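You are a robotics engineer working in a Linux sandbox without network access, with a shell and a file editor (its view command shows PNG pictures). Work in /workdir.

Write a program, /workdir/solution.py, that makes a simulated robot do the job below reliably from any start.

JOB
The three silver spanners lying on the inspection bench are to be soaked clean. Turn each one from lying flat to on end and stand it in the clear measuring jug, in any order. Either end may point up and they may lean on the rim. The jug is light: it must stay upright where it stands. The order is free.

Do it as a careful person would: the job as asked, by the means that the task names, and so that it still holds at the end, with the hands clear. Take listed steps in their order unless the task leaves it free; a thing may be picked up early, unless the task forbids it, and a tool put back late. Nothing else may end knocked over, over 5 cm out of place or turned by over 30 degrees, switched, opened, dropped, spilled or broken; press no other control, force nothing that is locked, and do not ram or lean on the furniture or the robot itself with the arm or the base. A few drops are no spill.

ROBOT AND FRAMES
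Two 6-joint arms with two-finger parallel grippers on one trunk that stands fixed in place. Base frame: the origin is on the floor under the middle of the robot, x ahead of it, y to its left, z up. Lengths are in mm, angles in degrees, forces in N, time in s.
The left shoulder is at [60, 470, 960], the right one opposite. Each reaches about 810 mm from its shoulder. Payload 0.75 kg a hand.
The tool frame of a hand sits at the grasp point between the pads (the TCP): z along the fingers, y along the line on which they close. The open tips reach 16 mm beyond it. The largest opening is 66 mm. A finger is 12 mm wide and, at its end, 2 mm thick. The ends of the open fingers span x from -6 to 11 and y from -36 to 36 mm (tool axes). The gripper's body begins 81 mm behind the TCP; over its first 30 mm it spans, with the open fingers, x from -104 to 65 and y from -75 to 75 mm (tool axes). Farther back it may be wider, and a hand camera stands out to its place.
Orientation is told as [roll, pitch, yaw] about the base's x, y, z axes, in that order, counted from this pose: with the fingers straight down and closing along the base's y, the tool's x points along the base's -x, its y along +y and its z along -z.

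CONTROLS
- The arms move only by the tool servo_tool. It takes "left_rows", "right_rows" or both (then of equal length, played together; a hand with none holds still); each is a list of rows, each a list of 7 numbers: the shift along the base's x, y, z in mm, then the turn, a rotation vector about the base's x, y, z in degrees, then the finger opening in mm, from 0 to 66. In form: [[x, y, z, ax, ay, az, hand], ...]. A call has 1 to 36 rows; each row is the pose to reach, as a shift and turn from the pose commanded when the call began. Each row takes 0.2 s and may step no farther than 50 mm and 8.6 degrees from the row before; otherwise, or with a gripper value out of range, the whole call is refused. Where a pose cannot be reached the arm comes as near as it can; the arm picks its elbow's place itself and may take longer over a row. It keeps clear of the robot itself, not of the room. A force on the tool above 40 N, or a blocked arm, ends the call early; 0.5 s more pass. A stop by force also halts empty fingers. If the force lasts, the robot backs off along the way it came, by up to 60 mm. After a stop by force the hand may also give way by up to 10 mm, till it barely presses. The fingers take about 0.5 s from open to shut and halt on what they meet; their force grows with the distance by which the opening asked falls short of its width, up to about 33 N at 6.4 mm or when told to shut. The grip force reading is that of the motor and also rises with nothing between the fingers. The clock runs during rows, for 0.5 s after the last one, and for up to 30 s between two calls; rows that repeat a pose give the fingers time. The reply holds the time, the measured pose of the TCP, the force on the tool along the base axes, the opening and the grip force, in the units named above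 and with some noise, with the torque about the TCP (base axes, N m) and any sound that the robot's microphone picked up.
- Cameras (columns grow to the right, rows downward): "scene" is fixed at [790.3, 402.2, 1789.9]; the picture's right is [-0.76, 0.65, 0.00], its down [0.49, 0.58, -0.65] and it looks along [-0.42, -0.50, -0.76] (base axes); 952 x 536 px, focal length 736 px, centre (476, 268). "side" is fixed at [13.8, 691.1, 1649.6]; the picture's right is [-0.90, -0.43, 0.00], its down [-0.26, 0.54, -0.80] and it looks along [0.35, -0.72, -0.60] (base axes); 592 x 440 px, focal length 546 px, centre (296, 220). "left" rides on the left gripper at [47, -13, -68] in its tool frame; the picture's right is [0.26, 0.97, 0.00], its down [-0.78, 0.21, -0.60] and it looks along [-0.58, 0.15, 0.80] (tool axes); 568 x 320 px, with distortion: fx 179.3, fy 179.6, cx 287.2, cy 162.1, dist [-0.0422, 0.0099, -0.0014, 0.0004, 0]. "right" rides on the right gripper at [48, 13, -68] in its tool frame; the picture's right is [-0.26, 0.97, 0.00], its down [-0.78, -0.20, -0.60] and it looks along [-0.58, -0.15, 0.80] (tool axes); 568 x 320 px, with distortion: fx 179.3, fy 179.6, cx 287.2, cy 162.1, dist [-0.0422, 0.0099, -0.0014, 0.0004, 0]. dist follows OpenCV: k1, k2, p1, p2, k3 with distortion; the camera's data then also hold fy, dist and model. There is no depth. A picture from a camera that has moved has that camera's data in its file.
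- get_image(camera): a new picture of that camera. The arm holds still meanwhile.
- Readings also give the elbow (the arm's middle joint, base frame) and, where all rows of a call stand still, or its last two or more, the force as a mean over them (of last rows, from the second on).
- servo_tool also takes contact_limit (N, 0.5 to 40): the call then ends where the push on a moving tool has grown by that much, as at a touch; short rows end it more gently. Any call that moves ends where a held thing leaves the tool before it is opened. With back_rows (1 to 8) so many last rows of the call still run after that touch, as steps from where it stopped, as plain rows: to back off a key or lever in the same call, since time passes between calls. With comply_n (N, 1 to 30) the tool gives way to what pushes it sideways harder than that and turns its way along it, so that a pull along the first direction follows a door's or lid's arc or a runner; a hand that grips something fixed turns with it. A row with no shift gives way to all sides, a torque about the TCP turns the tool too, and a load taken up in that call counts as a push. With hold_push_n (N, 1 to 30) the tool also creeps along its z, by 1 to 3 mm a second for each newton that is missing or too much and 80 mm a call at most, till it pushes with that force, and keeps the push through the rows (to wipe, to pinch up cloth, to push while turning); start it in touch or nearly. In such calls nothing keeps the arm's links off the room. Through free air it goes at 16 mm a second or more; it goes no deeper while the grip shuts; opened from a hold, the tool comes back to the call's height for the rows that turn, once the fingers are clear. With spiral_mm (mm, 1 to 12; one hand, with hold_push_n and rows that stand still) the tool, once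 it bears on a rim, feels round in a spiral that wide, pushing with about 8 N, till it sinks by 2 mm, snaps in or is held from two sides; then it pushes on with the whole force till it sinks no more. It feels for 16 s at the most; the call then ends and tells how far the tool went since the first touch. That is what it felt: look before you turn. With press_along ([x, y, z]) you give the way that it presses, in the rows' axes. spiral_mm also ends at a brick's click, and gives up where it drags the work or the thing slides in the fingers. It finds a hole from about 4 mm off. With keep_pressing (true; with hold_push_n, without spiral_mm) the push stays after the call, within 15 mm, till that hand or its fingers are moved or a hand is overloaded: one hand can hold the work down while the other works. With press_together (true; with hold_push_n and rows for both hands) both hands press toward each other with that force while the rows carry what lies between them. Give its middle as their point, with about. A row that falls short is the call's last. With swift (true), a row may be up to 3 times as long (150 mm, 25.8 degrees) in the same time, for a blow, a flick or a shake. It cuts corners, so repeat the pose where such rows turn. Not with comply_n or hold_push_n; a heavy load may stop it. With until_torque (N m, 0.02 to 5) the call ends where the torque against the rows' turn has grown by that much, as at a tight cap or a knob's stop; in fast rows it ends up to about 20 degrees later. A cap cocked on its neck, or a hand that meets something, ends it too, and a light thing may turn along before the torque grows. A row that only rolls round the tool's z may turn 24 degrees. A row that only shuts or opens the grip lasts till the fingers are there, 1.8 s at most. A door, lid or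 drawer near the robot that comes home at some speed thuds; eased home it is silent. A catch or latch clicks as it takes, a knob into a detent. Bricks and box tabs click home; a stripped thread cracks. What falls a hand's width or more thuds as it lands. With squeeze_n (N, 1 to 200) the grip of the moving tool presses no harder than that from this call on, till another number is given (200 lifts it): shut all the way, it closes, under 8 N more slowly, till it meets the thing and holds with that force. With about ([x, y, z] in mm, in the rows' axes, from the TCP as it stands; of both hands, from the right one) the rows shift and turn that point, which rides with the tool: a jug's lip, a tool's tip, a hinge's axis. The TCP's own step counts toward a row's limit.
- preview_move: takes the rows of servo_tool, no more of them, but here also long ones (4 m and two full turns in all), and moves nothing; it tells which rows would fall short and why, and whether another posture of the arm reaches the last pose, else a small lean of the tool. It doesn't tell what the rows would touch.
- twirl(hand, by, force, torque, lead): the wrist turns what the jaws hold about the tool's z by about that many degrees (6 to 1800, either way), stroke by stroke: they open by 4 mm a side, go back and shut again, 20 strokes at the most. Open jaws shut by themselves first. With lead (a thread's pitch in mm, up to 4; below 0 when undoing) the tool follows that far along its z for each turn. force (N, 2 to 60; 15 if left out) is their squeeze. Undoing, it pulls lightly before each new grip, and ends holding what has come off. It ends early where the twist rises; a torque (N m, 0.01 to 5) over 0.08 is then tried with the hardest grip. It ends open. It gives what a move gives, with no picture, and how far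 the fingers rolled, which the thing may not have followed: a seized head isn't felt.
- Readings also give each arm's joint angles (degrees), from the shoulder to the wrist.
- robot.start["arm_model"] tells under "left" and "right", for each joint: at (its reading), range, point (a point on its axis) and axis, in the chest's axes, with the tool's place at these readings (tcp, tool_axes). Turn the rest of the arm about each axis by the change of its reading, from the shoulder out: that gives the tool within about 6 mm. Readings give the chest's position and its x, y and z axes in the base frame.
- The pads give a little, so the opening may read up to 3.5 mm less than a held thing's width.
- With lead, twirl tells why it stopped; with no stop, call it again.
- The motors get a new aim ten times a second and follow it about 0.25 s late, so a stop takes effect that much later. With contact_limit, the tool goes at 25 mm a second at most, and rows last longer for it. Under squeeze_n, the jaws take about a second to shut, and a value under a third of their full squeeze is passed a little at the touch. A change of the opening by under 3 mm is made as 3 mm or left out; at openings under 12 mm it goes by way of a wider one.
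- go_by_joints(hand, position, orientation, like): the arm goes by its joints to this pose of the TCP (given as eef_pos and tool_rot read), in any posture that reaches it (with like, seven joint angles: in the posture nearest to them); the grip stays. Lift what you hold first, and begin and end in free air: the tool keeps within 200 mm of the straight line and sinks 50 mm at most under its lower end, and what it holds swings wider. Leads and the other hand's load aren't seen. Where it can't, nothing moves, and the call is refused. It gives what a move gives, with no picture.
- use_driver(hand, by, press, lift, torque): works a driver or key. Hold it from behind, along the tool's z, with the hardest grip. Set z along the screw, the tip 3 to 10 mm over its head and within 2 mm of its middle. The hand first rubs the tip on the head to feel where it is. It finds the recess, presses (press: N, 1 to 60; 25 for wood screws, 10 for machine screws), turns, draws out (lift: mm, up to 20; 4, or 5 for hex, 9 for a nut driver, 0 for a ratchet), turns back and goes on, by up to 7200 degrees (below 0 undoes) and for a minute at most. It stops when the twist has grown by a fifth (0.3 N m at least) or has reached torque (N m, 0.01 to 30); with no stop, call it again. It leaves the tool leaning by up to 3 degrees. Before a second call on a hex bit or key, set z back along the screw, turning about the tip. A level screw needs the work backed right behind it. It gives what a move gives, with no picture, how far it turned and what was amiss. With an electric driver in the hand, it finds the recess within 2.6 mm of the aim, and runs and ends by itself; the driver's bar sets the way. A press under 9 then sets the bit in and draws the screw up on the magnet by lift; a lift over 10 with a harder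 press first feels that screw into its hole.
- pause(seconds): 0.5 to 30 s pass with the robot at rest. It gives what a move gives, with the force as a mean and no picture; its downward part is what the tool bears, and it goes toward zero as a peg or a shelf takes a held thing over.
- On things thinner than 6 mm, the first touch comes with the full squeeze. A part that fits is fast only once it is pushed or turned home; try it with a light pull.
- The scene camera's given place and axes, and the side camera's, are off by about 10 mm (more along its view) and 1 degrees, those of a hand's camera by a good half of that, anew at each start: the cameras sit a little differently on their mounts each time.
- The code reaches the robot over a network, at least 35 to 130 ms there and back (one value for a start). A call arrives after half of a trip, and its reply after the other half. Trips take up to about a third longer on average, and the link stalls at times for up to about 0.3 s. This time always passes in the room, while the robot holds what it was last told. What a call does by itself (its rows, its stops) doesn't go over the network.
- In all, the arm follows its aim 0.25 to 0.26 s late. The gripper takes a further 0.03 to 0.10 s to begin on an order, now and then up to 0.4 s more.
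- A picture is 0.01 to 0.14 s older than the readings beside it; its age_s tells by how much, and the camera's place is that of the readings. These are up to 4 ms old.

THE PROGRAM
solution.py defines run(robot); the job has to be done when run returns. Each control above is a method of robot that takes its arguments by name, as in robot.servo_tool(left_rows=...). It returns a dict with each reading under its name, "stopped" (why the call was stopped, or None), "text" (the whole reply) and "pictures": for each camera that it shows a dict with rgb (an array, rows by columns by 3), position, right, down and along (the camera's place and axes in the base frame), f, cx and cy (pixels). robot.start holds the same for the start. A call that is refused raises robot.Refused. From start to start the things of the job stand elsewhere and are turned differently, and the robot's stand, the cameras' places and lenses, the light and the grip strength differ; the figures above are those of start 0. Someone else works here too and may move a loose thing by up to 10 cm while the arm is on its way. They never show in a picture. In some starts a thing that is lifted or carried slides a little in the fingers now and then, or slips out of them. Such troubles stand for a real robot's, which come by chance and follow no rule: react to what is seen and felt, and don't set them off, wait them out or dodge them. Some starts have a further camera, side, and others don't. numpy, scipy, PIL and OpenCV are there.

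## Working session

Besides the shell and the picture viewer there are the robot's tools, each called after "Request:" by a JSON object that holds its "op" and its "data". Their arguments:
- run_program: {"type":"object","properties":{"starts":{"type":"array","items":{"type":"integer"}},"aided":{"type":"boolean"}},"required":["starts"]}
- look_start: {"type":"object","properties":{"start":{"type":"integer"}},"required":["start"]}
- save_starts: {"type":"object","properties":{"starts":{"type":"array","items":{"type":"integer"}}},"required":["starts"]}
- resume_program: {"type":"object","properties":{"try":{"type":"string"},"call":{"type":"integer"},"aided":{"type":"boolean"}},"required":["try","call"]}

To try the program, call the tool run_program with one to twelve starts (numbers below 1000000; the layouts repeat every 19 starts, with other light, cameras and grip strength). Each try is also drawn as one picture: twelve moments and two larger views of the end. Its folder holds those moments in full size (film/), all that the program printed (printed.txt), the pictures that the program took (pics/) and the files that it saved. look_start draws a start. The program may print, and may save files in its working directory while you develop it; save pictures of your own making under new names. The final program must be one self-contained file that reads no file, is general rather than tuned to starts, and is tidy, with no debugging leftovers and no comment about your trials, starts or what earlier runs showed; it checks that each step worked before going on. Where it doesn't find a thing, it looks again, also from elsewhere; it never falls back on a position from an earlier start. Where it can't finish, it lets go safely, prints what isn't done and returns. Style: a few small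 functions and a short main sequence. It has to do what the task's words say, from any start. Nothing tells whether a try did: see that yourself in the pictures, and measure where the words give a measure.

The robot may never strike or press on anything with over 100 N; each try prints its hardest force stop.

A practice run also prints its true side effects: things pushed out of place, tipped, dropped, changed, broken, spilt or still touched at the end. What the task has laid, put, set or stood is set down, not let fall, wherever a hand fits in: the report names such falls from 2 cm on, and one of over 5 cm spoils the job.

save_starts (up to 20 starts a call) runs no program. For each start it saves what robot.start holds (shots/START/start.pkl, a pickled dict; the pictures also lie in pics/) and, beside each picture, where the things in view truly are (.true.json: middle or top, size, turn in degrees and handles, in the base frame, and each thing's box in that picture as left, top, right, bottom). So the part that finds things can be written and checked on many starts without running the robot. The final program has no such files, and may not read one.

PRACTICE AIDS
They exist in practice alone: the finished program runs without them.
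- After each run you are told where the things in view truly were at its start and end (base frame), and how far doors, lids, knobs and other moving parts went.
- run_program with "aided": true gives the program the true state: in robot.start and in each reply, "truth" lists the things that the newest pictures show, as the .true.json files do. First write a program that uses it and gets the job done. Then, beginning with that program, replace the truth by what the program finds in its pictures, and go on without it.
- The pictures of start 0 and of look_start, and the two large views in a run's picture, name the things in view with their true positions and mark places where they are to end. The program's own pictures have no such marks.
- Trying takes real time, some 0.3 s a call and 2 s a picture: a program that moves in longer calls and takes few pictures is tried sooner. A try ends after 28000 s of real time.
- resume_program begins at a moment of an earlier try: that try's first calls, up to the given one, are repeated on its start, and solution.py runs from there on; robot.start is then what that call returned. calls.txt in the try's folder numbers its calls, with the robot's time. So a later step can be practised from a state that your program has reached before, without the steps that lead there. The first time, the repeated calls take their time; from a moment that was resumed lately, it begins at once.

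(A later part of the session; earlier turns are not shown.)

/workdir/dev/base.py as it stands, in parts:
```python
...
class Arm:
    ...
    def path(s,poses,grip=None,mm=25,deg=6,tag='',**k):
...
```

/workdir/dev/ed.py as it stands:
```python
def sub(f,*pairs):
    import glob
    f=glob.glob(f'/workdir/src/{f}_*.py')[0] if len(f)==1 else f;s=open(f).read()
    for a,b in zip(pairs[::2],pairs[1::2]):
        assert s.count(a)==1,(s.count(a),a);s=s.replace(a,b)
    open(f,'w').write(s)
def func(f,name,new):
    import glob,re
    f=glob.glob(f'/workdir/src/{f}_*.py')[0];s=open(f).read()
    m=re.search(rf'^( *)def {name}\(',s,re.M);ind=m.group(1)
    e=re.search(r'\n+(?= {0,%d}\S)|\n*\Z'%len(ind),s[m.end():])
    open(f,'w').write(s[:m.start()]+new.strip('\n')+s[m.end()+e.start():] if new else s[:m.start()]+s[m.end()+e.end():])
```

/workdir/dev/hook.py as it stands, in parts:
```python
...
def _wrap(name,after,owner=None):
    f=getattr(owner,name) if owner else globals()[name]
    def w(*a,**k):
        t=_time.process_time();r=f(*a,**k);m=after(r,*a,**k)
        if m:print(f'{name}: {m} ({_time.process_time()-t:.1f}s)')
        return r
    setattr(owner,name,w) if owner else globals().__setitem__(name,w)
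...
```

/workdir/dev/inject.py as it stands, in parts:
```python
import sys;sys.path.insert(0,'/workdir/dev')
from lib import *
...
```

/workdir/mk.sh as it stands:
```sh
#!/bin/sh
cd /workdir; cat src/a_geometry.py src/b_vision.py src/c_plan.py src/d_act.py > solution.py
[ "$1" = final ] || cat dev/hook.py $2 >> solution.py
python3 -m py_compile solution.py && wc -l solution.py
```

```bash
cd /workdir && cat src/d_act.py; cat dev/hook.py; cat br.sh tr.sh sq.sh
```

```text
# ---------------------------------------------------------------- moving

class Setback(Exception):
    """A step that did not work and is to be tried again."""


class Arm:
    """An arm with its hand camera. Moves count from the measured pose, which takes up the give of the soft joints."""

    def __init__(self, robot, hand, world):
        self.robot, self.hand, self.world = robot, hand, world
        self.held = self.grip = self.first_grip = self.origin = self.target = None
        self.view = self.empty_view = self.mount = None
        self.jaws, self.mounts, self.way_out, self.sag = OPEN, [], [], frame()
        self.read(robot.start)

    def read(self, reply):
        turn = euler("xyz", *reply[self.hand + "_tool_rot"]).as_rotvec(degrees=True)
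        self.tool = frame(reply[self.hand + "_eef_pos"]) @ self.sag @ frame(turn=turn) @ frame(turn=vec(y=180))
        self.opening, self.push = reply[self.hand + "_opening"], reply[self.hand + "_ft_force"][2]

    def servo(self, rows, **options):
        rows = np.asarray(rows, float)
        aims = spot(self.tool) + rows[:, :3]
        try:
            reply = self.robot.servo_tool(**{self.hand + "_rows": rows.tolist()}, **options)
        except self.robot.Refused as refusal:
            raise Setback(refusal) from None
        self.read(reply)
        if self.held and self.opening < 1.2:
            self.note_loss()
            raise Setback("the spanner slipped out")
        if reply["stopped"] and rows[:, :3].any():
            self.world.bumps.append(aims[:norm(aims - spot(self.tool), axis=1).argmin() + 3][-1])
            self.world.knocks += 1
        if reply["stopped"]:
            raise Setback(reply["stopped"])

    def note_loss(self):
        """A spanner that slipped out is sought where it came from, unless it was well down in the jug."""
        if self.target is not None:
            self.world.standing.update([self.target])
        lowest = min(place(self.tool, self.load()), key=lambda point: point[2]) - spot(self.world.jug)
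        if self.target is None or norm(lowest[:2]) > JUG_FOOT or lowest[2] > JUG_HEIGHT / 3:
            self.world.dropped.add(self.held)
            self.world.lying[self.held] = self.origin
        self.held = None

    def play(self, poses):
        start = self.tool
        for i in range(0, len(poses), 36):
            self.servo([[*(spot(pose) - spot(start)), *turn_between(start, pose), self.jaws] for pose in poses[i:i + 36]])
            start = poses[i:i + 36][-1]

    def follow(self, route, step):
        effort = np.cumsum([max(norm(spot(b) - spot(a)) / step, norm(turn_between(a, b)) / 6) for a, b in zip(route, route[1:])])
        self.play(route[1:][np.searchsorted(effort, np.linspace(0, effort[-1], int(effort[-1]) + 2)[1:])])

    def glide(self, goal, step):
        self.follow(blend(self.tool, goal, np.linspace(0, 1, 200)), step)

    def is_at(self, goal, within):
        return norm(spot(goal) - spot(self.tool)) < within and norm(turn_between(self.tool, goal)) < min(0.7 * within, 10)

    def move(self, goal, step=12, within=5):
        """Goes straight to the goal and makes up for what friction leaves."""
        for _ in range(3):
            if not self.is_at(goal, within):
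                self.glide(goal, step)

    def reach(self, goal, step=12, within=5):
        self.move(goal, step, within)
        if not self.is_at(goal, within + 15):
            raise Setback("the arm did not get there")

    def load(self):
        """Points of what the hand holds, in the tool's frame."""
        return place(inv(self.grip), fill(spanner_boxes(self.held), 25)) if self.held else np.array([FINGERTIP])

    def travel(self, goal):
        route = plan_route(self.world, self, goal)
        if route is None:
            self.world.bumps.append(spot(goal))
            raise Setback("there is no clear way")
        self.follow(route, 20 if self.held else 30)
        self.reach(goal, within=8)

    def withdraw(self):
        """Lets go of what is not to be held and leaves jug or bench by the way noted; only then do empty fingers open wide."""
        if not self.held and self.jaws == 0 and self.opening > 1.2:
            self.set_jaws(min(self.opening + 14, WIDEST))
        while self.way_out and self.world.knocks <= KNOCKS:
            self.move(self.way_out[0], 8, 14)
            del self.way_out[0]
        if not self.held:
            self.set_jaws(OPEN)

    def set_jaws(self, opening):
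        if opening != self.jaws:
            self.jaws = opening
            self.play([self.tool] * 2)

    def meets(self, goal, step, slack):
        """Sinks on toward the goal and tells whether something holds the hand up; if so, it takes the push off."""
        self.glide(raised(goal, min(self.tool[2, 3] - goal[2, 3], 0)), step)
        short = self.tool[2, 3] - goal[2, 3]
        if short > slack:
            self.glide(raised(self.tool, short + 1), 20)
        return short > slack

    def seat(self, goal):
        """Sinks to the goal or a little beyond till borne from below; tells whether it is."""
        return any(self.meets(raised(goal, -depth), 4, 4.5) for depth in (-7, 6, 12, 18, 24, 30))

    def pinch(self):
        """Feels for the bench and slowly shuts the jaws with their tips kept lightly on it."""
        openings, self.jaws = [*[self.jaws] * 6, *np.arange(self.jaws, 12, -6), 0, 0, 0, 0], 0
        self.servo([[0, 0, 0, 0, 0, 0, opening] for opening in openings], hold_push_n=3, press_along=[0, 0, -1])

    def roll_over(self, spanner):
        """Leans a spanner that is pinched on its edge so far that it will lie down flat."""
        rolled = raised(about(spot(self.tool @ frame(FINGERTIP)), np.outer([35, -35], spanner[:3, 0])) @ self.tool, 8)
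        self.move(rolled[self.world.cost(self.hand, rolled).argmin()])

    def look(self):
        """The hand camera's view past fingers and load, placed by where it has seen the open fingertips."""
        self.view = view = take_view(self.robot, self.hand)
        if not self.held:
            self.empty_view = view
            if len(self.mounts) < 5:
                self.mounts.append(find_mount(view, self.tool, self.opening))
        self.mount = best_of(self.mounts + [(0.15, inv(self.tool) @ view.pose)])[1]
        view.pose, view.pivot = self.tool @ self.mount, spot(self.tool @ frame(vec(z=10)))
        if self.held:
            self.note_slide()
            view.hide_spanner(self.held, self.tool @ inv(self.grip))
        for side in (1, -1):
            view.hide(self.tool, (FINGER_SHADOW + vec(y=self.opening / 2)) * (1, side, 1))
        return view

    def look_from(self, lookout):
        """Goes to a place in free air and looks; empty fingers open wide meanwhile."""
        self.travel(lookout)
        jaws = self.jaws
        self.set_jaws(jaws if self.held else WIDEST)
        self.jaws = jaws
        return self.look()

    def note_slide(self):
        """Measures how the spanner lies in the fingers, between which it can slide and swing."""
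        self.view.hide(self.tool, (FINGER_SHADOW + vec(y=self.opening / 2 + 1.2)) * (1, np.sign(self.mount[1, 3]), 1))
        spanner = inv(self.grip) @ frame(vec(z=spot(self.grip @ frame(FINGERTIP))[2] - 2 * np.sign(self.grip[2, 2])))
        guesses = [*(self.tool @ about(vec(2, 0, 10), vec(y=[0, -8, 8, 18, 28])) @ spanner), self.tool @ spanner @ frame(turn=vec(180))]
        fits = [fit_held(self.view, self.held, guess) for guess in guesses]
        score, pose = best_of((score - 0.1 * norm(np.cross(pose[:3, 0], guesses[0][:3, 0])), pose) for score, pose in fits)
        if score > 0.14:
            seen = squared(inv(pose) @ self.tool)
            swung = norm(turn_between(self.grip, seen)) > 12
            self.grip = seen if swung else blend(self.grip, seen, np.interp(score, (0.14, 0.32), (0.4, 1)))
        return score, pose


def take_view(robot, camera):
    return View(robot.get_image(camera=camera)["pictures"][camera])


# ---------------------------------------------------------------- keeping track

def tell_apart(world, found):
    """The sizes that best suit the lengths of the spanners found, and the places where each was last."""
    scores, lengths, poses = zip(*found)
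    doubts = np.interp(scores, (0.6, 0.95), (0.1, 0.025))

    def surprise(size, pose):
        if size in world.dropped:
            return 2.5
        if size in world.lying:
            move = inv(world.lying[size]) @ pose
            return min(norm(spot(move)) / 30 + 2 * abs(move[1, 0]), 2) ** 2
        return 44 if size in world.standing else 1.8

    def misfit(sizes):
        scales = np.divide(lengths, [LENGTHS[size] for size in sizes])
        common = np.average(scales, weights=doubts ** -2)
        scatter = np.sum(((scales - common) / doubts) ** 2) + (common - 1) ** 2 / (0.0025 + doubts.min() ** 2)
        return scatter + sum(map(surprise, sizes, poses))

    return min(permutations(LENGTHS, len(found)), key=misfit)


def note_spanners(world, view):
    """Notes the lying spanners in view and gives their sizes. A faint match doesn't turn a known one end for end."""
    found, seen = credible(world, view), {}
    for size, (score, length, pose) in zip(found and tell_apart(world, found), found):
        old = world.lying.get(size, pose)
        if abs(length / LENGTHS[size] - 1) < 0.15:
            seen[size] = old if score < 0.8 and overlap(old, pose) and old[:3, 0] @ pose[:3, 0] < 0 else pose
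    kept = {size: old for size, old in world.lying.items() if not any(overlap(old, pose) for pose in seen.values())}
    world.lying = kept | seen
    return seen


def credible(world, view):
    """The matches outside the jug. One far from the others, or one too many, has to be the clearer."""
    found = []
    for score, length, pose in find_spanners(view):
        sight = np.linspace(spot(pose), spot(view.pose), 200) - spot(world.jug)
        in_jug = world.standing and np.any((norm(sight[:, :2], axis=1) < JUG_FOOT) & (sight[:, 2] < JUG_HEIGHT + 20))
        away = min((norm(spot(pose - other)) for other in world.places + [item[2] for item in found]), default=0)
        extra = len(found) + len(world.standing) >= len(LENGTHS)
        if not in_jug and score > (0.8 if extra else np.interp(away, (110, 170), (0.6, 0.8))):
            found.append((score, length, pose))
    return found[:len(LENGTHS)]


def note_streak(world, views, size):
    """Notes a lost spanner if one of the views shows it standing on its edge, and tells whether one does."""
    for view in views:
        view.hide(world.jug, np.r_[arc(vec(), JUG_SPOUT), arc(vec(z=JUG_HEIGHT), JUG_SPOUT)])
        for other in world.lying.items():
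            view.hide_spanner(*other)
    score, pose = best_of(find_streak(view, size, former) for view in views for former in world.places[:2])
    if score > 0.33:
        world.lying[size] = pose
    return size in world.lying


def note_jug(world, arm, least=0.18):
    """Finds the jug anew in the hand's view and tells whether it stands upright. Its axis shows how far the hand sags."""
    score, pose = fit_jug(arm.view, world.jug, 14, 2.5)
    if score < 0.25 and (moved := find_jug(arm.view, world.jug[:2, 3] + [[-130], [130]]))[0] > max(least, score) + 0.03:
        score, pose = moved
    score_upright, pose = fit_jug(arm.view, flat(pose, 0), 8, np.interp(score, (0.16, 0.26), (1, 2.5)))
    if max(score, score_upright) < least or abs(spot(inv(pose) @ arm.tool)[2] - arm.tool[2, 3] + BENCH) > 20:
        return False
    sag = np.degrees(np.cross(pose[:3, 2], vec(z=1)))
    upright = about(spot(arm.tool), sag)
    world.jug = frame((*spot(upright @ pose)[:2], BENCH))
    arm.sag, arm.tool = frame(turn=sag) @ arm.sag, upright @ arm.tool
    arm.view.pose = frame(spot(world.jug - upright @ pose)) @ upright @ arm.view.pose
    return True


def check_jug(arm, world, tool):
    """Looks at the jug from one place after another till it is seen standing."""
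    for lookout, least in zip(plan_jug_looks(world, arm, tool), (0.18, 0.16, 0.14)):
        arm.look_from(lookout)
        if note_jug(world, arm, least):
            return
    world.jug_lost = True
    raise Setback("the jug is not in sight")


def check_standing(arm, world):
    """Looks whether the jug still stands, and how the spanners in it have come to rest, the uppermost first."""
    arm.target = None
    check_jug(arm, world, arm.tool)
    for size in reversed(world.standing):
        score, seen = fit_standing(arm.view, size, world.standing[size], world.jug)
        if score > 0.17:
            world.standing[size] = seen
            arm.view.hide_spanner(size, world.jug @ seen)


def park(arm, inward=-15):
    """Folds the arm up over its shoulder, away from the things on the bench, and only then swings it round."""
    postures = grid([350, 400], range(-75, 76, 5), [10], [0], [108], [0])
    for pan in (posture(arm.hand, arm.tool)[1], -inward * np.sign(SHOULDERS[arm.hand][1])):
        astray = abs(postures[:, 1] - pan) / 15 - postures[:, 0] / 100
        arm.travel(next(cheapest(arm.world, arm.hand, tool_at(arm.hand, postures), astray)))


def survey(arms, world):
    """Looks the bench over with every camera; each time but the first from other places."""
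    robot = arms[0].robot
    world.surveys += 1
    if world.surveys > 1:
        swings = dict(zip(SHOULDERS, LOOKOUTS[(world.surveys - 2) % len(LOOKOUTS)]))
        for arm in sorted(arms, key=lambda arm: swings[arm.hand]):
            park(arm, swings[arm.hand])
    fixed = [take_view(robot, camera) for camera in ("scene", "side") if camera in robot.start["pictures"]]
    near = [arm.look() for arm in arms]
    if world.press is None:
        world.press = find_press(fixed + near)
    for views, least in ((fixed, 0.18), (near, 0.24)):
        score, jug = best_of(map(find_jug, views if world.jug_lost else []))
        if score > least:
            world.jug, world.jug_lost = frame((*spot(jug)[:2], BENCH)), False
    for i, view in enumerate(fixed + near):
        if i == 0 or len(world.lying) + len(world.standing) < len(LENGTHS):
            note_spanners(world, view)
    for size in world.dropped - world.lying.keys() if world.surveys == 3 else []:
        note_streak(world, fixed, size)


# ---------------------------------------------------------------- the job

def choose(arms, world):
    """Looks at the next spanner from above, with the arm that suits it put first."""
    hand, size, grip, _ = plan_pick(world, [arm.hand for arm in arms])
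    arms.sort(key=lambda arm: arm.hand != hand)
    arm, other = arms
    world.tries[size] += 1
    if min(norm((spot(other.tool) - spot(pose))[:2]) for pose in (world.lying[size], world.jug)) < 400:
        park(other)
    views = []
    for lookout in plan_high_looks(world, arm, size, grip):
        views.append(arm.look_from(lookout))
        note_jug(world, arm)
        seen = note_spanners(world, arm.view)
        for pose in (face_up(world.lying[size]) for size in seen):
            if len(world.places) < 4 and not any(overlap(pose, known) for known in world.places):
                world.places.append(pose)
        if size in seen:
            return
    world.lying.pop(size, None)
    survey(arms, world)
    if size in world.dropped - world.lying.keys() and note_streak(world, views, size):
        tip_over(arm, world, size)
    raise Setback("the spanner did not lie where it was")


def tip_over(arm, world, size):
    """Lays a spanner flat that has come to stand on its edge."""
    tools = face_up(world.lying[size]) @ grip_pose(*grid([0, 180], [0, 30], range(0, 45, 11)).T)
    tool = tools[world.cost(arm.hand, tools, size).argmin()]
    arm.travel(lifted(arm.hand, tool, 70))
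    arm.way_out = [arm.tool]
    arm.set_jaws(WIDEST)
    arm.reach(raised(tool, 10), 5)
    arm.pinch()
    arm.roll_over(world.lying[size])
    arm.set_jaws(OPEN)


def straddle(arm, world, size, grip):
    """Sets the open fingertips on the bench astride the shank and sees how far they are off the plan, along and across it."""
    spanner = face_up(world.lying[size])
    tool = spanner @ grip
    arm.reach(raised(tool, 34))
    arm.way_out = [lifted(arm.hand, tool, 70)]
    arm.reach(raised(tool, 18), 6, 3)
    arm.glide(raised(tool, -2), 4)
    if arm.tool[2, 3] > tool[2, 3] + 5 and arm.push < 18:
        arm.glide(tool, 4)
    score, seen = fit_astride(arm.look(), size, world.lying[size])
    if score < 0.19 - 0.03 * world.tries[size]:
        raise Setback("the spanner is not between the fingers as planned")
    world.lying[size] = frame((spot(seen) - spot(spanner)) * (0.7, 0.7, 0)) @ world.lying[size]
    return spot((inv(face_up(world.lying[size])) @ arm.tool - grip) @ frame(FINGERTIP))[:2]


def look_closely(arm, world, size, grip):
    """Checks the spanner's place from near and tells whether its ends lie as was thought."""
    spanner = world.lying[size]
    for lookout in plan_near_looks(world, arm, size, grip):
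        score, seen = fit_from_near(arm.look_from(lookout), size, spanner)
        if score > max(0.55 - 0.1 * world.tries[size], 0.2) and norm(spot(seen - spanner)) < 34:
            world.lying[size] = flat(seen, 6)
            return seen[:3, 0] @ spanner[:3, 0] > 0
        if world.tries[size] < 2:
            break
    raise Setback("the spanner has moved")


def close_in(arm, world):
    """Brings the hand near the spanner that it is to take; gives (size, grip, where to lay it first or None)."""
    for _ in range(2):
        _, size, grip, goal = plan_pick(world, [arm.hand])
        if look_closely(arm, world, size, grip):
            return size, grip, goal
    raise Setback("the spanner's ends cannot be told apart")


def grasp(arm, world, size, grip):
    """Takes the spanner by the edges of its shank."""
    along, across = straddle(arm, world, size, grip)
    if abs(across) > 9 or not -7 < along * np.sign(grip[0, 0]) < 11:
        along, across = straddle(arm, world, size, grip)
    arm.pinch()
    if not 1.2 < arm.opening < 1.2 * size + 1:
        world.bumps.append(spot(arm.tool))
        raise Setback("the fingers missed the shank")
    tool = face_up(world.lying[size]) @ frame(vec(along)) @ grip
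    arm.grip = arm.first_grip = squared(inv(world.lying.pop(size)) @ tool)
    arm.held, arm.origin, arm.target = size, flat(tool @ inv(arm.grip), 6), None
    world.standing.pop(size, None)
    world.dropped.discard(size)
    world.tries[size], world.snags, world.surveys = 0, [], 1


def lay_down(arm, world, goal):
    """Carries the spanner low to a place on the bench and lets go. One that is held on its edge is rolled over first."""
    goal = face_up(goal) @ inv(face_up(arm.origin)) @ arm.origin
    tool = goal @ arm.first_grip
    if arm.tool[2, 3] < BENCH + 40:
        arm.move(raised(arm.tool, 18), 8)
    else:
        arm.travel(lifted(arm.hand, tool, 70 + max(BENCH - place(tool, arm.load())[:, 2].min(), 0)))
    arm.way_out, arm.target = [lifted(arm.hand, tool, 70)], None
    arm.reach(raised(tool, 24), 8)
    arm.seat(tool)
    if arm.opening < EDGEWISE:
        arm.roll_over(goal)
    world.lying[arm.held], arm.held = goal, None
    arm.withdraw()


def line_up(arm, world):
    """Turns the held spanner on end beside the jug, looks at both, and brings it over the mouth; gives the way in."""
    if arm.tool[2, 3] < BENCH + 120:
        arm.move(lifted(arm.hand, arm.tool, 60), within=30)
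    arm.look()
    before = spot(world.jug)
    check_jug(arm, world, plan_stand(world, arm.hand, arm.held, arm.grip, arm.tool)[1][-2] @ arm.grip)
    if norm(spot(world.jug) - before) > 45:
        raise Setback("the jug has moved")
    cost, way = plan_stand(world, arm.hand, arm.held, arm.grip, arm.tool)
    end_on = abs(arm.grip[0, 2]) > 0.77
    if cost + 150 * end_on > 50 * 2 ** world.regrips:
        world.regrips += 1
        lay_down(arm, world, arm.origin)
        raise Setback("the spanner sits badly in the fingers")
    arm.target, world.filling_hand = (arm.held, way[-1]), arm.hand
    arm.travel(world.jug @ way[0] @ arm.grip)
    score, jug = fit_mouth(arm.look(), world.jug)
    if score > 0.05:
        shift, across = spot(jug - world.jug), arm.tool[:3, 1] * (1, 1, 0)
        world.jug = frame(0.4 * shift + 0.5 * (shift @ across) * across) @ world.jug
    return plan_stand(world, arm.hand, arm.held, arm.grip, arm.tool)[1]


def lower(arm, world, way):
    """Lowers the spanner into the jug and tells whether it is felt on the floor."""
    over, *descent, floor, _ = (world.jug @ pose @ arm.grip for pose in way)
    arm.reach(over, 10)
    arm.way_out = [over]
    arm.glide(descent[0], 10)
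    for tool in descent:
        if arm.meets(tool, 10, 28) or not arm.is_at(tool, 5) and arm.meets(tool, 10, 10):
            return False
    leeway = np.interp(len(world.snags) + (not world.standing), (0, 1, 2), (8.5, 15, 32))
    return arm.seat(floor) and arm.tool[2, 3] < floor[2, 3] + leeway


def stand(arm, world, way):
    """Stands the spanner on the jug's floor, lets it lean on the rim and draws the hand out."""
    if not lower(arm, world, way):
        world.snags.append(foot_of(arm.held, way[-2]))
        raise Setback("the spanner did not reach the jug's floor")
    world.standing[arm.held], arm.held = way[-1], None
    arm.way_out = [raised(arm.tool, up) @ frame(vec(z=-back)) for up, back in ((35, 12), (60, 100))]
    arm.withdraw()


def next_step(arms, world, last):
    arm = arms[0]
    arm.withdraw()
    if arm.held:
        world.tries[arm.held] += 1
        if last or world.jug_lost or world.tries[arm.held] > 4 or arm.opening < EDGEWISE:
            lay_down(arm, world, arm.origin)
        else:
            stand(arm, world, line_up(arm, world))
    elif last:
        return True
    elif arm.target:
        check_standing(arm, world)
    elif world.lying and not world.jug_lost and (world.press is not None or world.surveys > 3):
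        choose(arms, world)
        size, grip, goal = close_in(arms[0], world)
        grasp(arms[0], world, size, grip)
        if goal is not None:
            lay_down(arms[0], world, goal)
    else:
        survey(arms, world)
        return not world.missing() or world.surveys > len(LOOKOUTS) and (world.jug_lost or not world.lying)


def run(robot):
    world = World()
    arms = sorted((Arm(robot, hand, world) for hand in SHOULDERS), key=lambda arm: abs(arm.tool[1, 3]))
    for steps_left in range(STEPS, 0, -1):
        try:
            if next_step(arms, world, last=steps_left <= 4 or world.knocks >= KNOCKS):
                break
        except Setback as setback:
            print("Trying again:", setback)
    for part in world.missing():
        print("Not done, or not seen to be:", part)

# ---- dev hooks
import pickle,builtins,time as _time,sys as _sys,traceback as _tb
np.set_printoptions(precision=1,suppress=True,linewidth=220)
_OUT=open('out.txt','w');_LOG=[];_T={};_S={'n':0,'t':0}
def print(*a): builtins.print(*a,file=_OUT,flush=True)
_N={13:'thirteen',17:'seventeen',19:'nineteen'}
def _who():
    f=_sys._getframe(2);o=[]
    while f and f.f_code.co_name not in('run',):
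        if f.f_code.co_name not in('play','follow','w','<dictcomp>','servo','move','glide','meets','<genexpr>'):o.append(f.f_code.co_name)
        f=f.f_back
    return '/'.join(o[::-1][-2:])
def _truth(r):
    t=r.get('truth')
    if not t:return ''
    t=t['things'] if isinstance(t,dict) else t;o=''
    for x in t:
        k=x['name'].replace('oil ','oil').split()[0];old=_T.get(k);_T[k]=x
        if 'tilt' in x and k!='steel' and old and (norm(np.subtract(old['centre'],x['centre']))>1.2 or abs(old['tilt']-x['tilt'])>1):o+=f" [{k[:5]} {np.int32(x['centre'])} y{x['yaw']:.0f} t{x['tilt']} z{x['foot_top_z'][0]-860:.0f}]"
    return o
class _Proxy:
    def __init__(s,r):s.r=r;s.start=r.start;s.Refused=r.Refused;_truth(r.start)
    def servo_tool(s,**k):
        r=s.r.servo_tool(**k);h='left' if 'left_rows' in k else 'right';_S['n']+=1;rows=k[h+'_rows']
        print(f"  #{_S['n']} {r['t']:.0f}s {_who()} {h[0]} n{len(rows)} d{np.int32(np.round(rows[-1]))} p{np.int32(np.round(r[h+'_eef_pos']))} F{np.int32(r[h+'_ft_force'])} o{r[h+'_opening']}",r['stopped'] or '',_truth(r))
        return r
    def get_image(s,camera):
        r=s.r.get_image(camera=camera);_S['n']+=1;print(f"  #{_S['n']} pic {camera}",_truth(r));return r
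def _wrap(name,after,owner=None):
    f=getattr(owner,name) if owner else globals()[name]
    def w(*a,**k):
        t=_time.process_time();r=f(*a,**k);m=after(r,*a,**k)
        if m:print(f'{name}: {m} ({_time.process_time()-t:.1f}s)')
        return r
    setattr(owner,name,w) if owner else globals().__setitem__(name,w)
def _look(v,arm,picture=None):
    import copy
    v.id=len(_LOG);_LOG.append(dict(pic=v.lens,pose=v.pose,tool=arm.tool,hand=arm.hand,open=arm.opening,held=arm.held,grip=arm.grip,truth=dict(_T),world=copy.deepcopy(arm.world.__dict__),who=_who(),n=_S['n']))
    if arm.held:print(f"note_grip: v{v.id} {_S['fs'][0]:.2f} {_g(inv(_S['fs'][1])@arm.tool)} true {spot(arm.grip@inv(arm.tool)@frame(_T[_N[arm.held]]['centre'])) if _T else ''}")
    return f"view {v.id} {arm.hand} q{posture(arm.hand,arm.tool).round()}"+(f" mount {arm.mounts[-1][0]:.2f} {spot(arm.mounts[-1][1])}" if v.id<6 and arm.mounts else '')
_wrap('look',_look,Arm)
def _tj():
    J=_T.get('measuring');return np.array(J['centre'])-15*heading(J['yaw'])-vec(z=72) if J else 0
_wrap('note_jug',lambda r,w,v,*a:_S.__setitem__('jz',v.tool[2,3]-860-spot(inv(_S['fj'][1])@_LOG[-1]['tool'])[2]) or f"{r} {spot(w.jug)-_tj()} score {_S['fj'][0]:.2f} z {_S['jz']:.0f} sag {np.degrees(v.sag[:2,2])}")
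_wrap('fit_jug',lambda r,*a:_S.__setitem__('fj',r))
_wrap('note_slide',lambda r,*a:_S.__setitem__('fs',r),Arm)
_wrap('fit_from_near',lambda r,v,n,P,*a,**k:f"{r[0]:.2f} shift {spot(inv(face_up(P))@r[1])} turn {turn_between(P,r[1])} err {spot(r[1])-(_T[_N[n]]['centre'] if _N[n] in _T else 0)}")
_wrap('fit_astride',lambda r,v,n,P:f'{r[0]:.2f} {spot(inv(P)@r[1])}')
_wrap('fit_standing',lambda r,v,n,P,J:f"{r[0]:.2f} {norm(spot(P)+_tj()-_T[_N[n]]['centre']):.0f}->{norm(spot(r[1])+_tj()-_T[_N[n]]['centre']):.0f}" if _T else f'{r[0]:.2f}')
_wrap('fit_mouth',lambda r,v,J:f'{r[0]:.3f} {spot(r[1]-J)}')
_wrap('check_standing',lambda r,a,w:' '.join(f"{n}:{norm(spot(P)+_tj()-_T[_N[n]]['centre']):.0f}" for n,P in w.standing.items()) if _T else '')
_wrap('straddle',lambda r,*a:f'{r}')
_wrap('find_spanners',lambda r,*a:_S.__setitem__('found',r))
_wrap('note_spanners',lambda r,w,v,*a:' '.join(f"{s:.2f}/{l:.0f}" for s,l,_ in _S['found'])+' -> '+' '.join(f"{n}:{spot(w.lying[n])-(_T[_N[n]]['centre'] if _N[n] in _T else 0)} y{bearing(w.lying[n][:3,0]):.0f}{'F' if w.lying[n][2,2]<0 else ''}" for n in r))
def _g(G):return f"tip{place(G,np.array([FINGERTIP]))[0]} lean{np.degrees(np.arcsin(G[2,0]*np.sign(G[2,2]))):.0f} az{bearing(G[:3,0]):.0f} side{np.degrees(G[2,1]):.0f}"
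_wrap('plan_pick',lambda r,*a:r and f"{r[0]} {r[1]} {_g(r[2])} {'' if r[3] is None else 'drag to '+str(spot(r[3]))}")
def _ps(r,W,h,n,G,*a):
    c,way=r;P=frame(spot(W.jug))@way[-2];fan=bearing(spot(W.jug)-SHOULDERS[h]);up=P[:3,0]*np.sign(P[2,0]);foot=frame(turn=vec(z=-fan))[:3,:3]@(spot(way[-2])-up*LENGTHS[n]/2)
    return a and f"{c:.1f} foot{foot[:2].round()} lean{np.degrees(np.arccos(up[2])):.0f} az{bearing(up)-fan:.0f} tool{bearing((P@G)[:3,2])-fan:.0f} q{posture(h,P@G).round()} entry{posture(h,frame(spot(W.jug))@way[0]@G).round()} centre {spot(way[-2])+_tj()}"
_wrap('plan_stand',_ps)
def _seat(r,arm,goal):
    if arm.held and _who().endswith('lower'):
        T=_T.get(_N[arm.held]);a=arm.look();f=fit_jug(a,arm.world.jug,8,2.5)
        return f"{r} high {arm.tool[2,3]-goal[2,3]:.0f} true {T['foot_top_z'][0]-860 if T else 0} jugz {_S.get('jz',0):.0f} inside score {f[0]:.2f} {spot(f[1])-spot(arm.world.jug)}"
_wrap('seat',_seat,Arm)
_run=run
def run(robot):
    try:_run(_Proxy(robot))
    except Exception:print(_tb.format_exc());builtins.print('CRASH')
    finally:pickle.dump(_LOG,open('log.pkl','wb'))
#!/bin/sh
for f in /workdir/runs/$1*/out.txt; do echo "== $(basename $(dirname $f))"; grep -E -e '^(Trying|Trace|  File|[A-Za-z]*Error|Not|seat:|check_standing)' -e 'measu' -e 'stopped' $f | grep -v -e 'again: the spanner slipped' -e 'again: stopped' | sed -E 's/ \([0-9.]+s\)//; s/ +/ /g; s/\[ /[/g; s/ [0-9]+s / /; s/ [lr] n[0-9]+ d\[[^]]*\] p\[[^]]*\] F\[[^]]*\] o[0-9.]+//; s/; the commanded pose is now the measured one//; s/stopped in row.*held thing left the tool/SLIP/; s/stopped in row.*limit at/STOP/; s/\(the readings.*stop\)//; s/ jugz.*//; /SLIP/!s/ \[(thirt|seven|ninet)[^]]*\][^]]*\]//g; s/Trying again: the /!/; s/seat: True/seat/; s/check_standing:/fs/' | uniq |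 tr '\n' ';'; echo; done
#!/bin/sh
grep -E "^(plan_pick|Trying|note_spanners|fit_from_near|straddle|look: view)${2:+|$2}" /workdir/runs/$1/out.txt | sed -E 's/ \([0-9.]+s\)//; s/ +/ /g; s/\[ /[/g; s/^look: view ([0-9]+) .*/v\1/; s/; the commanded pose is now the measured one//; s/ shift.*err/ err/' | awk '/^v[0-9]+$/{printf "%s ",$0;next}{print}' | uniq | cut -c1-210
#!/bin/sh
sed -n "/#$2 /,/#$3 /p" /workdir/runs/$1/out.txt | sed -E 's/ \([0-9.]+s\)//; s/ +/ /g; s/\[ /[/g; s/; the commanded pose is now the measured one//' | cut -c1-${4:-200}
```

```bash
cd /workdir && cp -r src src_044 && cat > /tmp/e.py <<'E'
import sys;sys.path.insert(0,'/workdir/dev')
from ed import *
sub('d','''(0.14, 0.32), (0.4, 1)))
        return score, pose
''','''(0.14, 0.32), (0.4, 1)))
''')
sub('/workdir/dev/hook.py',"_wrap('note_slide',lambda r,*a:_S.__setitem__('fs',r),Arm)","_wrap('best_of',lambda r,*a:_S.__setitem__('bo',r))\n_wrap('note_slide',lambda r,*a:_S.__setitem__('fs',_S['bo']),Arm)")
E
python3 /tmp/e.py && ./mk.sh final && (python3 -m pyflakes solution.py 2>&1 | head; awk 'length>130' solution.py | wc -l; awk 'length>120' solution.py | wc -l)
```

```text
1290 solution.py
python3.13: No module named pyflakes
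8
51
```

Request:
{"op": "run_program", "data": {"starts": [400,401,402,403,404,405,406,407,408,409]}}

```text
start 400: the program ran to its end; ended at 531 s after 262 calls; force stops 0; side effects: none; picture: runs/045_start400/film.png
truly, at the start (base frame, mm): nineteen millimetre spanner middle [390.0, 0.0, 865.0], turned -90.0 degrees; measuring jug middle [515.0, -40.0, 932.0], turned 0.0 degrees; seventeen millimetre spanner middle [330.0, 0.0, 865.0], turned -90.0 degrees; thirteen millimetre spanner middle [270.0, 0.0, 864.0], turned -90.0 degrees; press lever middle [402.0, 306.0, 1180.0], turned to -0.0 degrees (shut 0.0, open 100.0); press ram middle [360.0, 250.0, 1052.0], slid to -0.0 (shut 0.0, open 60.0); oil can middle [360.0, 550.0, 953.0], turned -15.0 degrees; rubber stamp middle [550.0, 430.0, 899.0], turned -10.0 degrees; steel end plug middle [495.0, 315.0, 871.0], turned 50.0 degrees; oil pad tin middle [535.0, 560.0, 870.0], turned -90.0 degrees; degreaser spray bottle trigger middle [680.0, 601.0, 1040.0], turned to -0.0 degrees (shut 0.0, open 20.0); steel end plug middle [510.0, 240.0, 871.0], turned -20.0 degrees
truly, at the end (base frame, mm): nineteen millimetre spanner middle [507.0, -29.0, 959.0], turned 35.0 degrees; measuring jug middle [512.0, -39.0, 932.0], turned -2.0 degrees; seventeen millimetre spanner middle [512.0, -29.0, 952.0], turned -1.0 degrees; thirteen millimetre spanner middle [518.0, -36.0, 942.0], turned 58.0 degrees; press lever middle [402.0, 306.0, 1180.0], turned to -0.0 degrees (shut 0.0, open 100.0); press ram middle [360.0, 250.0, 1052.0], slid to -0.0 (shut 0.0, open 60.0); oil can middle [360.0, 550.0, 953.0], turned -15.0 degrees
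truly, parts that move: press lever turns from 0 (shut) to 100 (open) degrees: -0 at the start, -0 to -0 on the way, -0 at the end; press ram slides from 0 (shut) to 60 (open) mm: -0 at the start, -0 to -0 on the way, -0 at the end; degreaser spray bottle trigger turns from 0 (shut) to 20 (open) degrees: -0 at the start, -0 to -0 on the way, -0 at the end; jaw drawer slides from 0 (shut) to 380 (open) mm: 0 at the start, 0 to 0 on the way, 0 at the end
Trying again: the spanner has moved
Trying again: the spanner slipped out
Trying again: the spanner slipped out
Trying again: the spanner slipped out
Trying again: the spanner is not between the fingers as planned

start 401: the program ran to its end; ended at 374 s after 203 calls; force stops 0; side effects: none; picture: runs/045_start401/film.png
truly, at the start (base frame, mm): nineteen millimetre spanner middle [417.0, -205.0, 865.0], turned -135.0 degrees; measuring jug middle [477.0, -321.0, 932.0], turned -45.0 degrees; seventeen millimetre spanner middle [375.0, -163.0, 865.0], turned -135.0 degrees; thirteen millimetre spanner middle [332.0, -120.0, 864.0], turned -135.0 degrees
truly, at the end (base frame, mm): nineteen millimetre spanner middle [447.0, -330.0, 959.0], turned 98.0 degrees; measuring jug middle [476.0, -322.0, 932.0], turned -45.0 degrees; seventeen millimetre spanner middle [478.0, -300.0, 951.0], turned 24.0 degrees; thirteen millimetre spanner middle [481.0, -327.0, 941.0], turned 20.0 degrees
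truly, parts that move: press ram slides from 0 (shut) to 60 (open) mm: -0 at the start, -0 to -0 on the way, -0 at the end; press lever turns from 0 (shut) to 100 (open) degrees: -0 at the start, -0 to -0 on the way, -0 at the end; jaw drawer slides from 0 (shut) to 380 (open) mm: 0 at the start, 0 to 0 on the way, 0 at the end
Trying again: the spanner has moved

start 402: the program ran to its end; ended at 343 s after 165 calls; force stops 0; side effects: none; picture: runs/045_start402/film.png
truly, at the start (base frame, mm): nineteen millimetre spanner middle [417.0, -205.0, 865.0], turned -135.0 degrees; measuring jug middle [477.0, -321.0, 932.0], turned -45.0 degrees; seventeen millimetre spanner middle [375.0, -163.0, 865.0], turned -135.0 degrees; thirteen millimetre spanner middle [332.0, -120.0, 864.0], turned -135.0 degrees; press ram middle [573.0, -7.0, 1052.0], slid to -0.0 (shut 0.0, open 60.0)
truly, at the end (base frame, mm): nineteen millimetre spanner middle [480.0, -308.0, 958.0], turned -174.0 degrees; measuring jug middle [477.0, -321.0, 932.0], turned -45.0 degrees; seventeen millimetre spanner middle [486.0, -323.0, 952.0], turned 11.0 degrees; thirteen millimetre spanner middle [486.0, -287.0, 946.0], turned 15.0 degrees
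truly, parts that move: press ram slides from 0 (shut) to 60 (open) mm: -0 at the start, -0 to -0 on the way, -0 at the end; jaw drawer slides from 0 (shut) to 380 (open) mm: 0 at the start, 0 to 0 on the way, 0 at the end; press lever turns from 0 (shut) to 100 (open) degrees: -0 at the start, -0 to -0 on the way, -0 at the end

start 403: the program ran to its end; ended at 275 s after 142 calls; force stops 0; side effects: none; picture: runs/045_start403/film.png
truly, at the start (base frame, mm): nineteen millimetre spanner middle [490.0, 50.0, 865.0], turned -90.0 degrees; measuring jug middle [615.0, 10.0, 932.0], turned 0.0 degrees; seventeen millimetre spanner middle [430.0, 50.0, 865.0], turned -90.0 degrees; thirteen millimetre spanner middle [370.0, 50.0, 864.0], turned -90.0 degrees; press ram middle [460.0, 300.0, 1052.0], slid to -0.0 (shut 0.0, open 60.0); press lever middle [502.0, 356.0, 1180.0], turned to -0.0 degrees (shut 0.0, open 100.0)
truly, at the end (base frame, mm): nineteen millimetre spanner middle [612.0, 11.0, 959.0], turned 158.0 degrees; measuring jug middle [617.0, 17.0, 932.0], turned -1.0 degrees; seventeen millimetre spanner middle [623.0, 23.0, 951.0], turned 158.0 degrees; thirteen millimetre spanner middle [625.0, 11.0, 944.0], turned 139.0 degrees; press lever middle [502.0, 356.0, 1180.0], turned to -0.0 degrees (shut 0.0, open 100.0); press ram middle [460.0, 300.0, 1052.0], slid to -0.0 (shut 0.0, open 60.0); oil can middle [460.0, 600.0, 953.0], turned -15.0 degrees
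truly, parts that move: press ram slides from 0 (shut) to 60 (open) mm: -0 at the start, -0 to -0 on the way, -0 at the end; press lever turns from 0 (shut) to 100 (open) degrees: -0 at the start, -0 to -0 on the way, -0 at the end; jaw drawer slides from 0 (shut) to 380 (open) mm: 0 at the start, 0 to 0 on the way, 0 at the end

start 404: the program ran to its end; ended at 314 s after 164 calls; force stops 0; side effects: none; picture: runs/045_start404/film.png
truly, at the start (base frame, mm): nineteen millimetre spanner middle [417.0, -205.0, 865.0], turned -135.0 degrees; measuring jug middle [477.0, -321.0, 932.0], turned -45.0 degrees; seventeen millimetre spanner middle [375.0, -163.0, 865.0], turned -135.0 degrees; thirteen millimetre spanner middle [332.0, -120.0, 864.0], turned -135.0 degrees
truly, at the end (base frame, mm): nineteen millimetre spanner middle [472.0, -309.0, 963.0], turned 127.0 degrees; measuring jug middle [480.0, -318.0, 932.0], turned -48.0 degrees; seventeen millimetre spanner middle [489.0, -325.0, 953.0], turned 2.0 degrees; thirteen millimetre spanner middle [477.0, -302.0, 939.0], turned 3.0 degrees
truly, parts that move: press ram slides from 0 (shut) to 60 (open) mm: -0 at the start, -0 to -0 on the way, -0 at the end; jaw drawer slides from 0 (shut) to 380 (open) mm: 0 at the start, 0 to 0 on the way, 0 at the end; press lever turns from 0 (shut) to 100 (open) degrees: -0 at the start, -0 to -0 on the way, -0 at the end

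start 405: the program ran to its end; ended at 395 s after 207 calls; force stops 0; side effects: none; picture: runs/045_start405/film.png
truly, at the start (base frame, mm): nineteen millimetre spanner middle [440.0, 0.0, 865.0], turned -90.0 degrees; measuring jug middle [565.0, -40.0, 932.0], turned 0.0 degrees; seventeen millimetre spanner middle [380.0, 0.0, 865.0], turned -90.0 degrees; thirteen millimetre spanner middle [320.0, 0.0, 864.0], turned -90.0 degrees; press ram middle [410.0, 250.0, 1052.0], slid to -0.0 (shut 0.0, open 60.0); press lever middle [452.0, 306.0, 1180.0], turned to -0.0 degrees (shut 0.0, open 100.0); steel end plug middle [550.0, 170.0, 871.0], turned -90.0 degrees
truly, at the end (base frame, mm): nineteen millimetre spanner middle [563.0, -34.0, 960.0], turned 42.0 degrees; measuring jug middle [565.0, -40.0, 932.0], turned 0.0 degrees; seventeen millimetre spanner middle [571.0, -34.0, 952.0], turned 60.0 degrees; thirteen millimetre spanner middle [578.0, -25.0, 946.0], turned -10.0 degrees; press lever middle [452.0, 306.0, 1180.0], turned to -0.0 degrees (shut 0.0, open 100.0); press ram middle [410.0, 250.0, 1052.0], slid to -0.0 (shut 0.0, open 60.0); oil can middle [410.0, 550.0, 953.0], turned -15.0 degrees
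truly, parts that move: press ram slides from 0 (shut) to 60 (open) mm: -0 at the start, -0 to -0 on the way, -0 at the end; press lever turns from 0 (shut) to 100 (open) degrees: -0 at the start, -0 to -0 on the way, -0 at the end; jaw drawer slides from 0 (shut) to 380 (open) mm: 0 at the start, 0 to 0 on the way, 0 at the end
Trying again: the spanner is not between the fingers as planned
Trying again: the spanner slipped out

start 406: the program ran to its end; ended at 291 s after 154 calls; force stops 0; side effects: none; picture: runs/045_start406/film.png
truly, at the start (base frame, mm): nineteen millimetre spanner middle [390.0, 150.0, 865.0], turned -90.0 degrees; measuring jug middle [515.0, 110.0, 932.0], turned 0.0 degrees; seventeen millimetre spanner middle [330.0, 150.0, 865.0], turned -90.0 degrees; thirteen millimetre spanner middle [270.0, 150.0, 864.0], turned -90.0 degrees; press ram middle [360.0, 400.0, 1052.0], slid to -0.0 (shut 0.0, open 60.0); press lever middle [402.0, 456.0, 1180.0], turned to -0.0 degrees (shut 0.0, open 100.0); steel end plug middle [500.0, 320.0, 871.0], turned -90.0 degrees; steel end plug middle [510.0, 390.0, 871.0], turned -20.0 degrees; steel end plug middle [495.0, 465.0, 871.0], turned 50.0 degrees
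truly, at the end (base frame, mm): nineteen millimetre spanner middle [522.0, 114.0, 962.0], turned 142.0 degrees; measuring jug middle [512.0, 111.0, 932.0], turned 1.0 degrees; seventeen millimetre spanner middle [510.0, 97.0, 950.0], turned 167.0 degrees; thirteen millimetre spanner middle [529.0, 119.0, 946.0], turned 161.0 degrees; press lever middle [402.0, 456.0, 1180.0], turned to -0.0 degrees (shut 0.0, open 100.0); press ram middle [360.0, 400.0, 1052.0], slid to -0.0 (shut 0.0, open 60.0); oil can middle [360.0, 700.0, 953.0], turned -15.0 degrees; steel end plug middle [495.0, 465.0, 871.0], turned 50.0 degrees
truly, parts that move: press ram slides from 0 (shut) to 60 (open) mm: -0 at the start, -0 to -0 on the way, -0 at the end; press lever turns from 0 (shut) to 100 (open) degrees: -0 at the start, -0 to -0 on the way, -0 at the end; jaw drawer slides from 0 (shut) to 380 (open) mm: 0 at the start, 0 to 0 on the way, 0 at the end; toggle clamp bar turns from -3 (shut) to 100 (open) degrees: 81.1 at the start, 81.1 to 81.1 on the way, 81.1 at the end
Trying again: the spanner did not reach the jug's floor

start 407: the program ran to its end; ended at 344 s after 167 calls; force stops 0; side effects: none; picture: runs/045_start407/film.png
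truly, at the start (base frame, mm): nineteen millimetre spanner middle [440.0, -50.0, 865.0], turned -90.0 degrees; measuring jug middle [565.0, -90.0, 932.0], turned 0.0 degrees; seventeen millimetre spanner middle [380.0, -50.0, 865.0], turned -90.0 degrees; thirteen millimetre spanner middle [320.0, -50.0, 864.0], turned -90.0 degrees; press lever middle [452.0, 256.0, 1180.0], turned to -0.0 degrees (shut 0.0, open 100.0); oil can middle [410.0, 500.0, 953.0], turned -15.0 degrees; press ram middle [410.0, 200.0, 1052.0], slid to -0.0 (shut 0.0, open 60.0); oil pad tin middle [585.0, 510.0, 870.0], turned -90.0 degrees; rubber stamp middle [600.0, 380.0, 899.0], turned -10.0 degrees
truly, at the end (base frame, mm): nineteen millimetre spanner middle [562.0, -82.0, 961.0], turned 28.0 degrees; measuring jug middle [567.0, -90.0, 932.0], turned -10.0 degrees; seventeen millimetre spanner middle [565.0, -89.0, 952.0], turned -17.0 degrees; thirteen millimetre spanner middle [565.0, -87.0, 939.0], turned 58.0 degrees; oil can middle [410.0, 500.0, 953.0], turned -15.0 degrees; press lever middle [452.0, 256.0, 1180.0], turned to -0.0 degrees (shut 0.0, open 100.0); press ram middle [410.0, 200.0, 1052.0], slid to -0.0 (shut 0.0, open 60.0)
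truly, parts that move: press lever turns from 0 (shut) to 100 (open) degrees: -0 at the start, -0 to -0 on the way, -0 at the end; press ram slides from 0 (shut) to 60 (open) mm: -0 at the start, -0 to -0 on the way, -0 at the end; jaw drawer slides from 0 (shut) to 380 (open) mm: 0 at the start, 0 to 0 on the way, 0 at the end
Trying again: the spanner has moved

start 408: the program ran to its end; ended at 354 s after 178 calls; force stops 0; side effects: none; picture: runs/045_start408/film.png
truly, at the start (base frame, mm): nineteen millimetre spanner middle [390.0, -50.0, 865.0], turned -90.0 degrees; measuring jug middle [515.0, -90.0, 932.0], turned 0.0 degrees; seventeen millimetre spanner middle [330.0, -50.0, 865.0], turned -90.0 degrees; thirteen millimetre spanner middle [270.0, -50.0, 864.0], turned -90.0 degrees; press lever middle [402.0, 256.0, 1180.0], turned to -0.0 degrees (shut 0.0, open 100.0); oil can middle [360.0, 500.0, 953.0], turned -15.0 degrees; press ram middle [360.0, 200.0, 1052.0], slid to -0.0 (shut 0.0, open 60.0); oil pad tin middle [535.0, 510.0, 870.0], turned -90.0 degrees; rubber stamp middle [550.0, 380.0, 899.0], turned -10.0 degrees; degreaser spray bottle trigger middle [680.0, 551.0, 1040.0], turned to -0.0 degrees (shut 0.0, open 20.0); steel end plug middle [495.0, 265.0, 871.0], turned 50.0 degrees
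truly, at the end (base frame, mm): nineteen millimetre spanner middle [513.0, -61.0, 967.0], turned 23.0 degrees; measuring jug middle [514.0, -90.0, 932.0], turned 0.0 degrees; seventeen millimetre spanner middle [517.0, -93.0, 953.0], turned 35.0 degrees; thirteen millimetre spanner middle [516.0, -88.0, 941.0], turned 55.0 degrees; oil can middle [360.0, 500.0, 953.0], turned -15.0 degrees; press lever middle [402.0, 256.0, 1180.0], turned to -0.0 degrees (shut 0.0, open 100.0); press ram middle [360.0, 200.0, 1052.0], slid to -0.0 (shut 0.0, open 60.0)
truly, parts that move: press lever turns from 0 (shut) to 100 (open) degrees: -0 at the start, -0 to -0 on the way, -0 at the end; press ram slides from 0 (shut) to 60 (open) mm: -0 at the start, -0 to -0 on the way, -0 at the end; degreaser spray bottle trigger turns from 0 (shut) to 20 (open) degrees: -0 at the start, -0 to -0 on the way, -0 at the end; jaw drawer slides from 0 (shut) to 380 (open) mm: 0 at the start, 0 to 0 on the way, 0 at the end
Trying again: the spanner slipped out
Trying again: stopped in row 1 (right hand): the held thing left the tool; the commanded pose is now the measured one

start 409: the program ran to its end; ended at 385 s after 194 calls; force stops 0; side effects: none; picture: runs/045_start409/film.png
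truly, at the start (base frame, mm): nineteen millimetre spanner middle [440.0, 50.0, 865.0], turned -90.0 degrees; measuring jug middle [565.0, 10.0, 932.0], turned 0.0 degrees; seventeen millimetre spanner middle [380.0, 50.0, 865.0], turned -90.0 degrees; thirteen millimetre spanner middle [320.0, 50.0, 864.0], turned -90.0 degrees; press ram middle [410.0, 300.0, 1052.0], slid to -0.0 (shut 0.0, open 60.0); press lever middle [452.0, 356.0, 1180.0], turned to -0.0 degrees (shut 0.0, open 100.0); steel end plug middle [550.0, 220.0, 871.0], turned -90.0 degrees
truly, at the end (base frame, mm): nineteen millimetre spanner middle [555.0, -5.0, 956.0], turned 137.0 degrees; measuring jug middle [564.0, 13.0, 932.0], turned -3.0 degrees; seventeen millimetre spanner middle [573.0, 20.0, 952.0], turned 153.0 degrees; thirteen millimetre spanner middle [566.0, -1.0, 944.0], turned 155.0 degrees; press lever middle [452.0, 356.0, 1180.0], turned to -0.0 degrees (shut 0.0, open 100.0); press ram middle [410.0, 300.0, 1052.0], slid to -0.0 (shut 0.0, open 60.0); oil can middle [410.0, 600.0, 953.0], turned -15.0 degrees
truly, parts that move: press ram slides from 0 (shut) to 60 (open) mm: -0 at the start, -0 to -0 on the way, -0 at the end; press lever turns from 0 (shut) to 100 (open) degrees: -0 at the start, -0 to -0 on the way, -0 at the end; jaw drawer slides from 0 (shut) to 380 (open) mm: 0 at the start, 0 to 0 on the way, 0 at the end
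```

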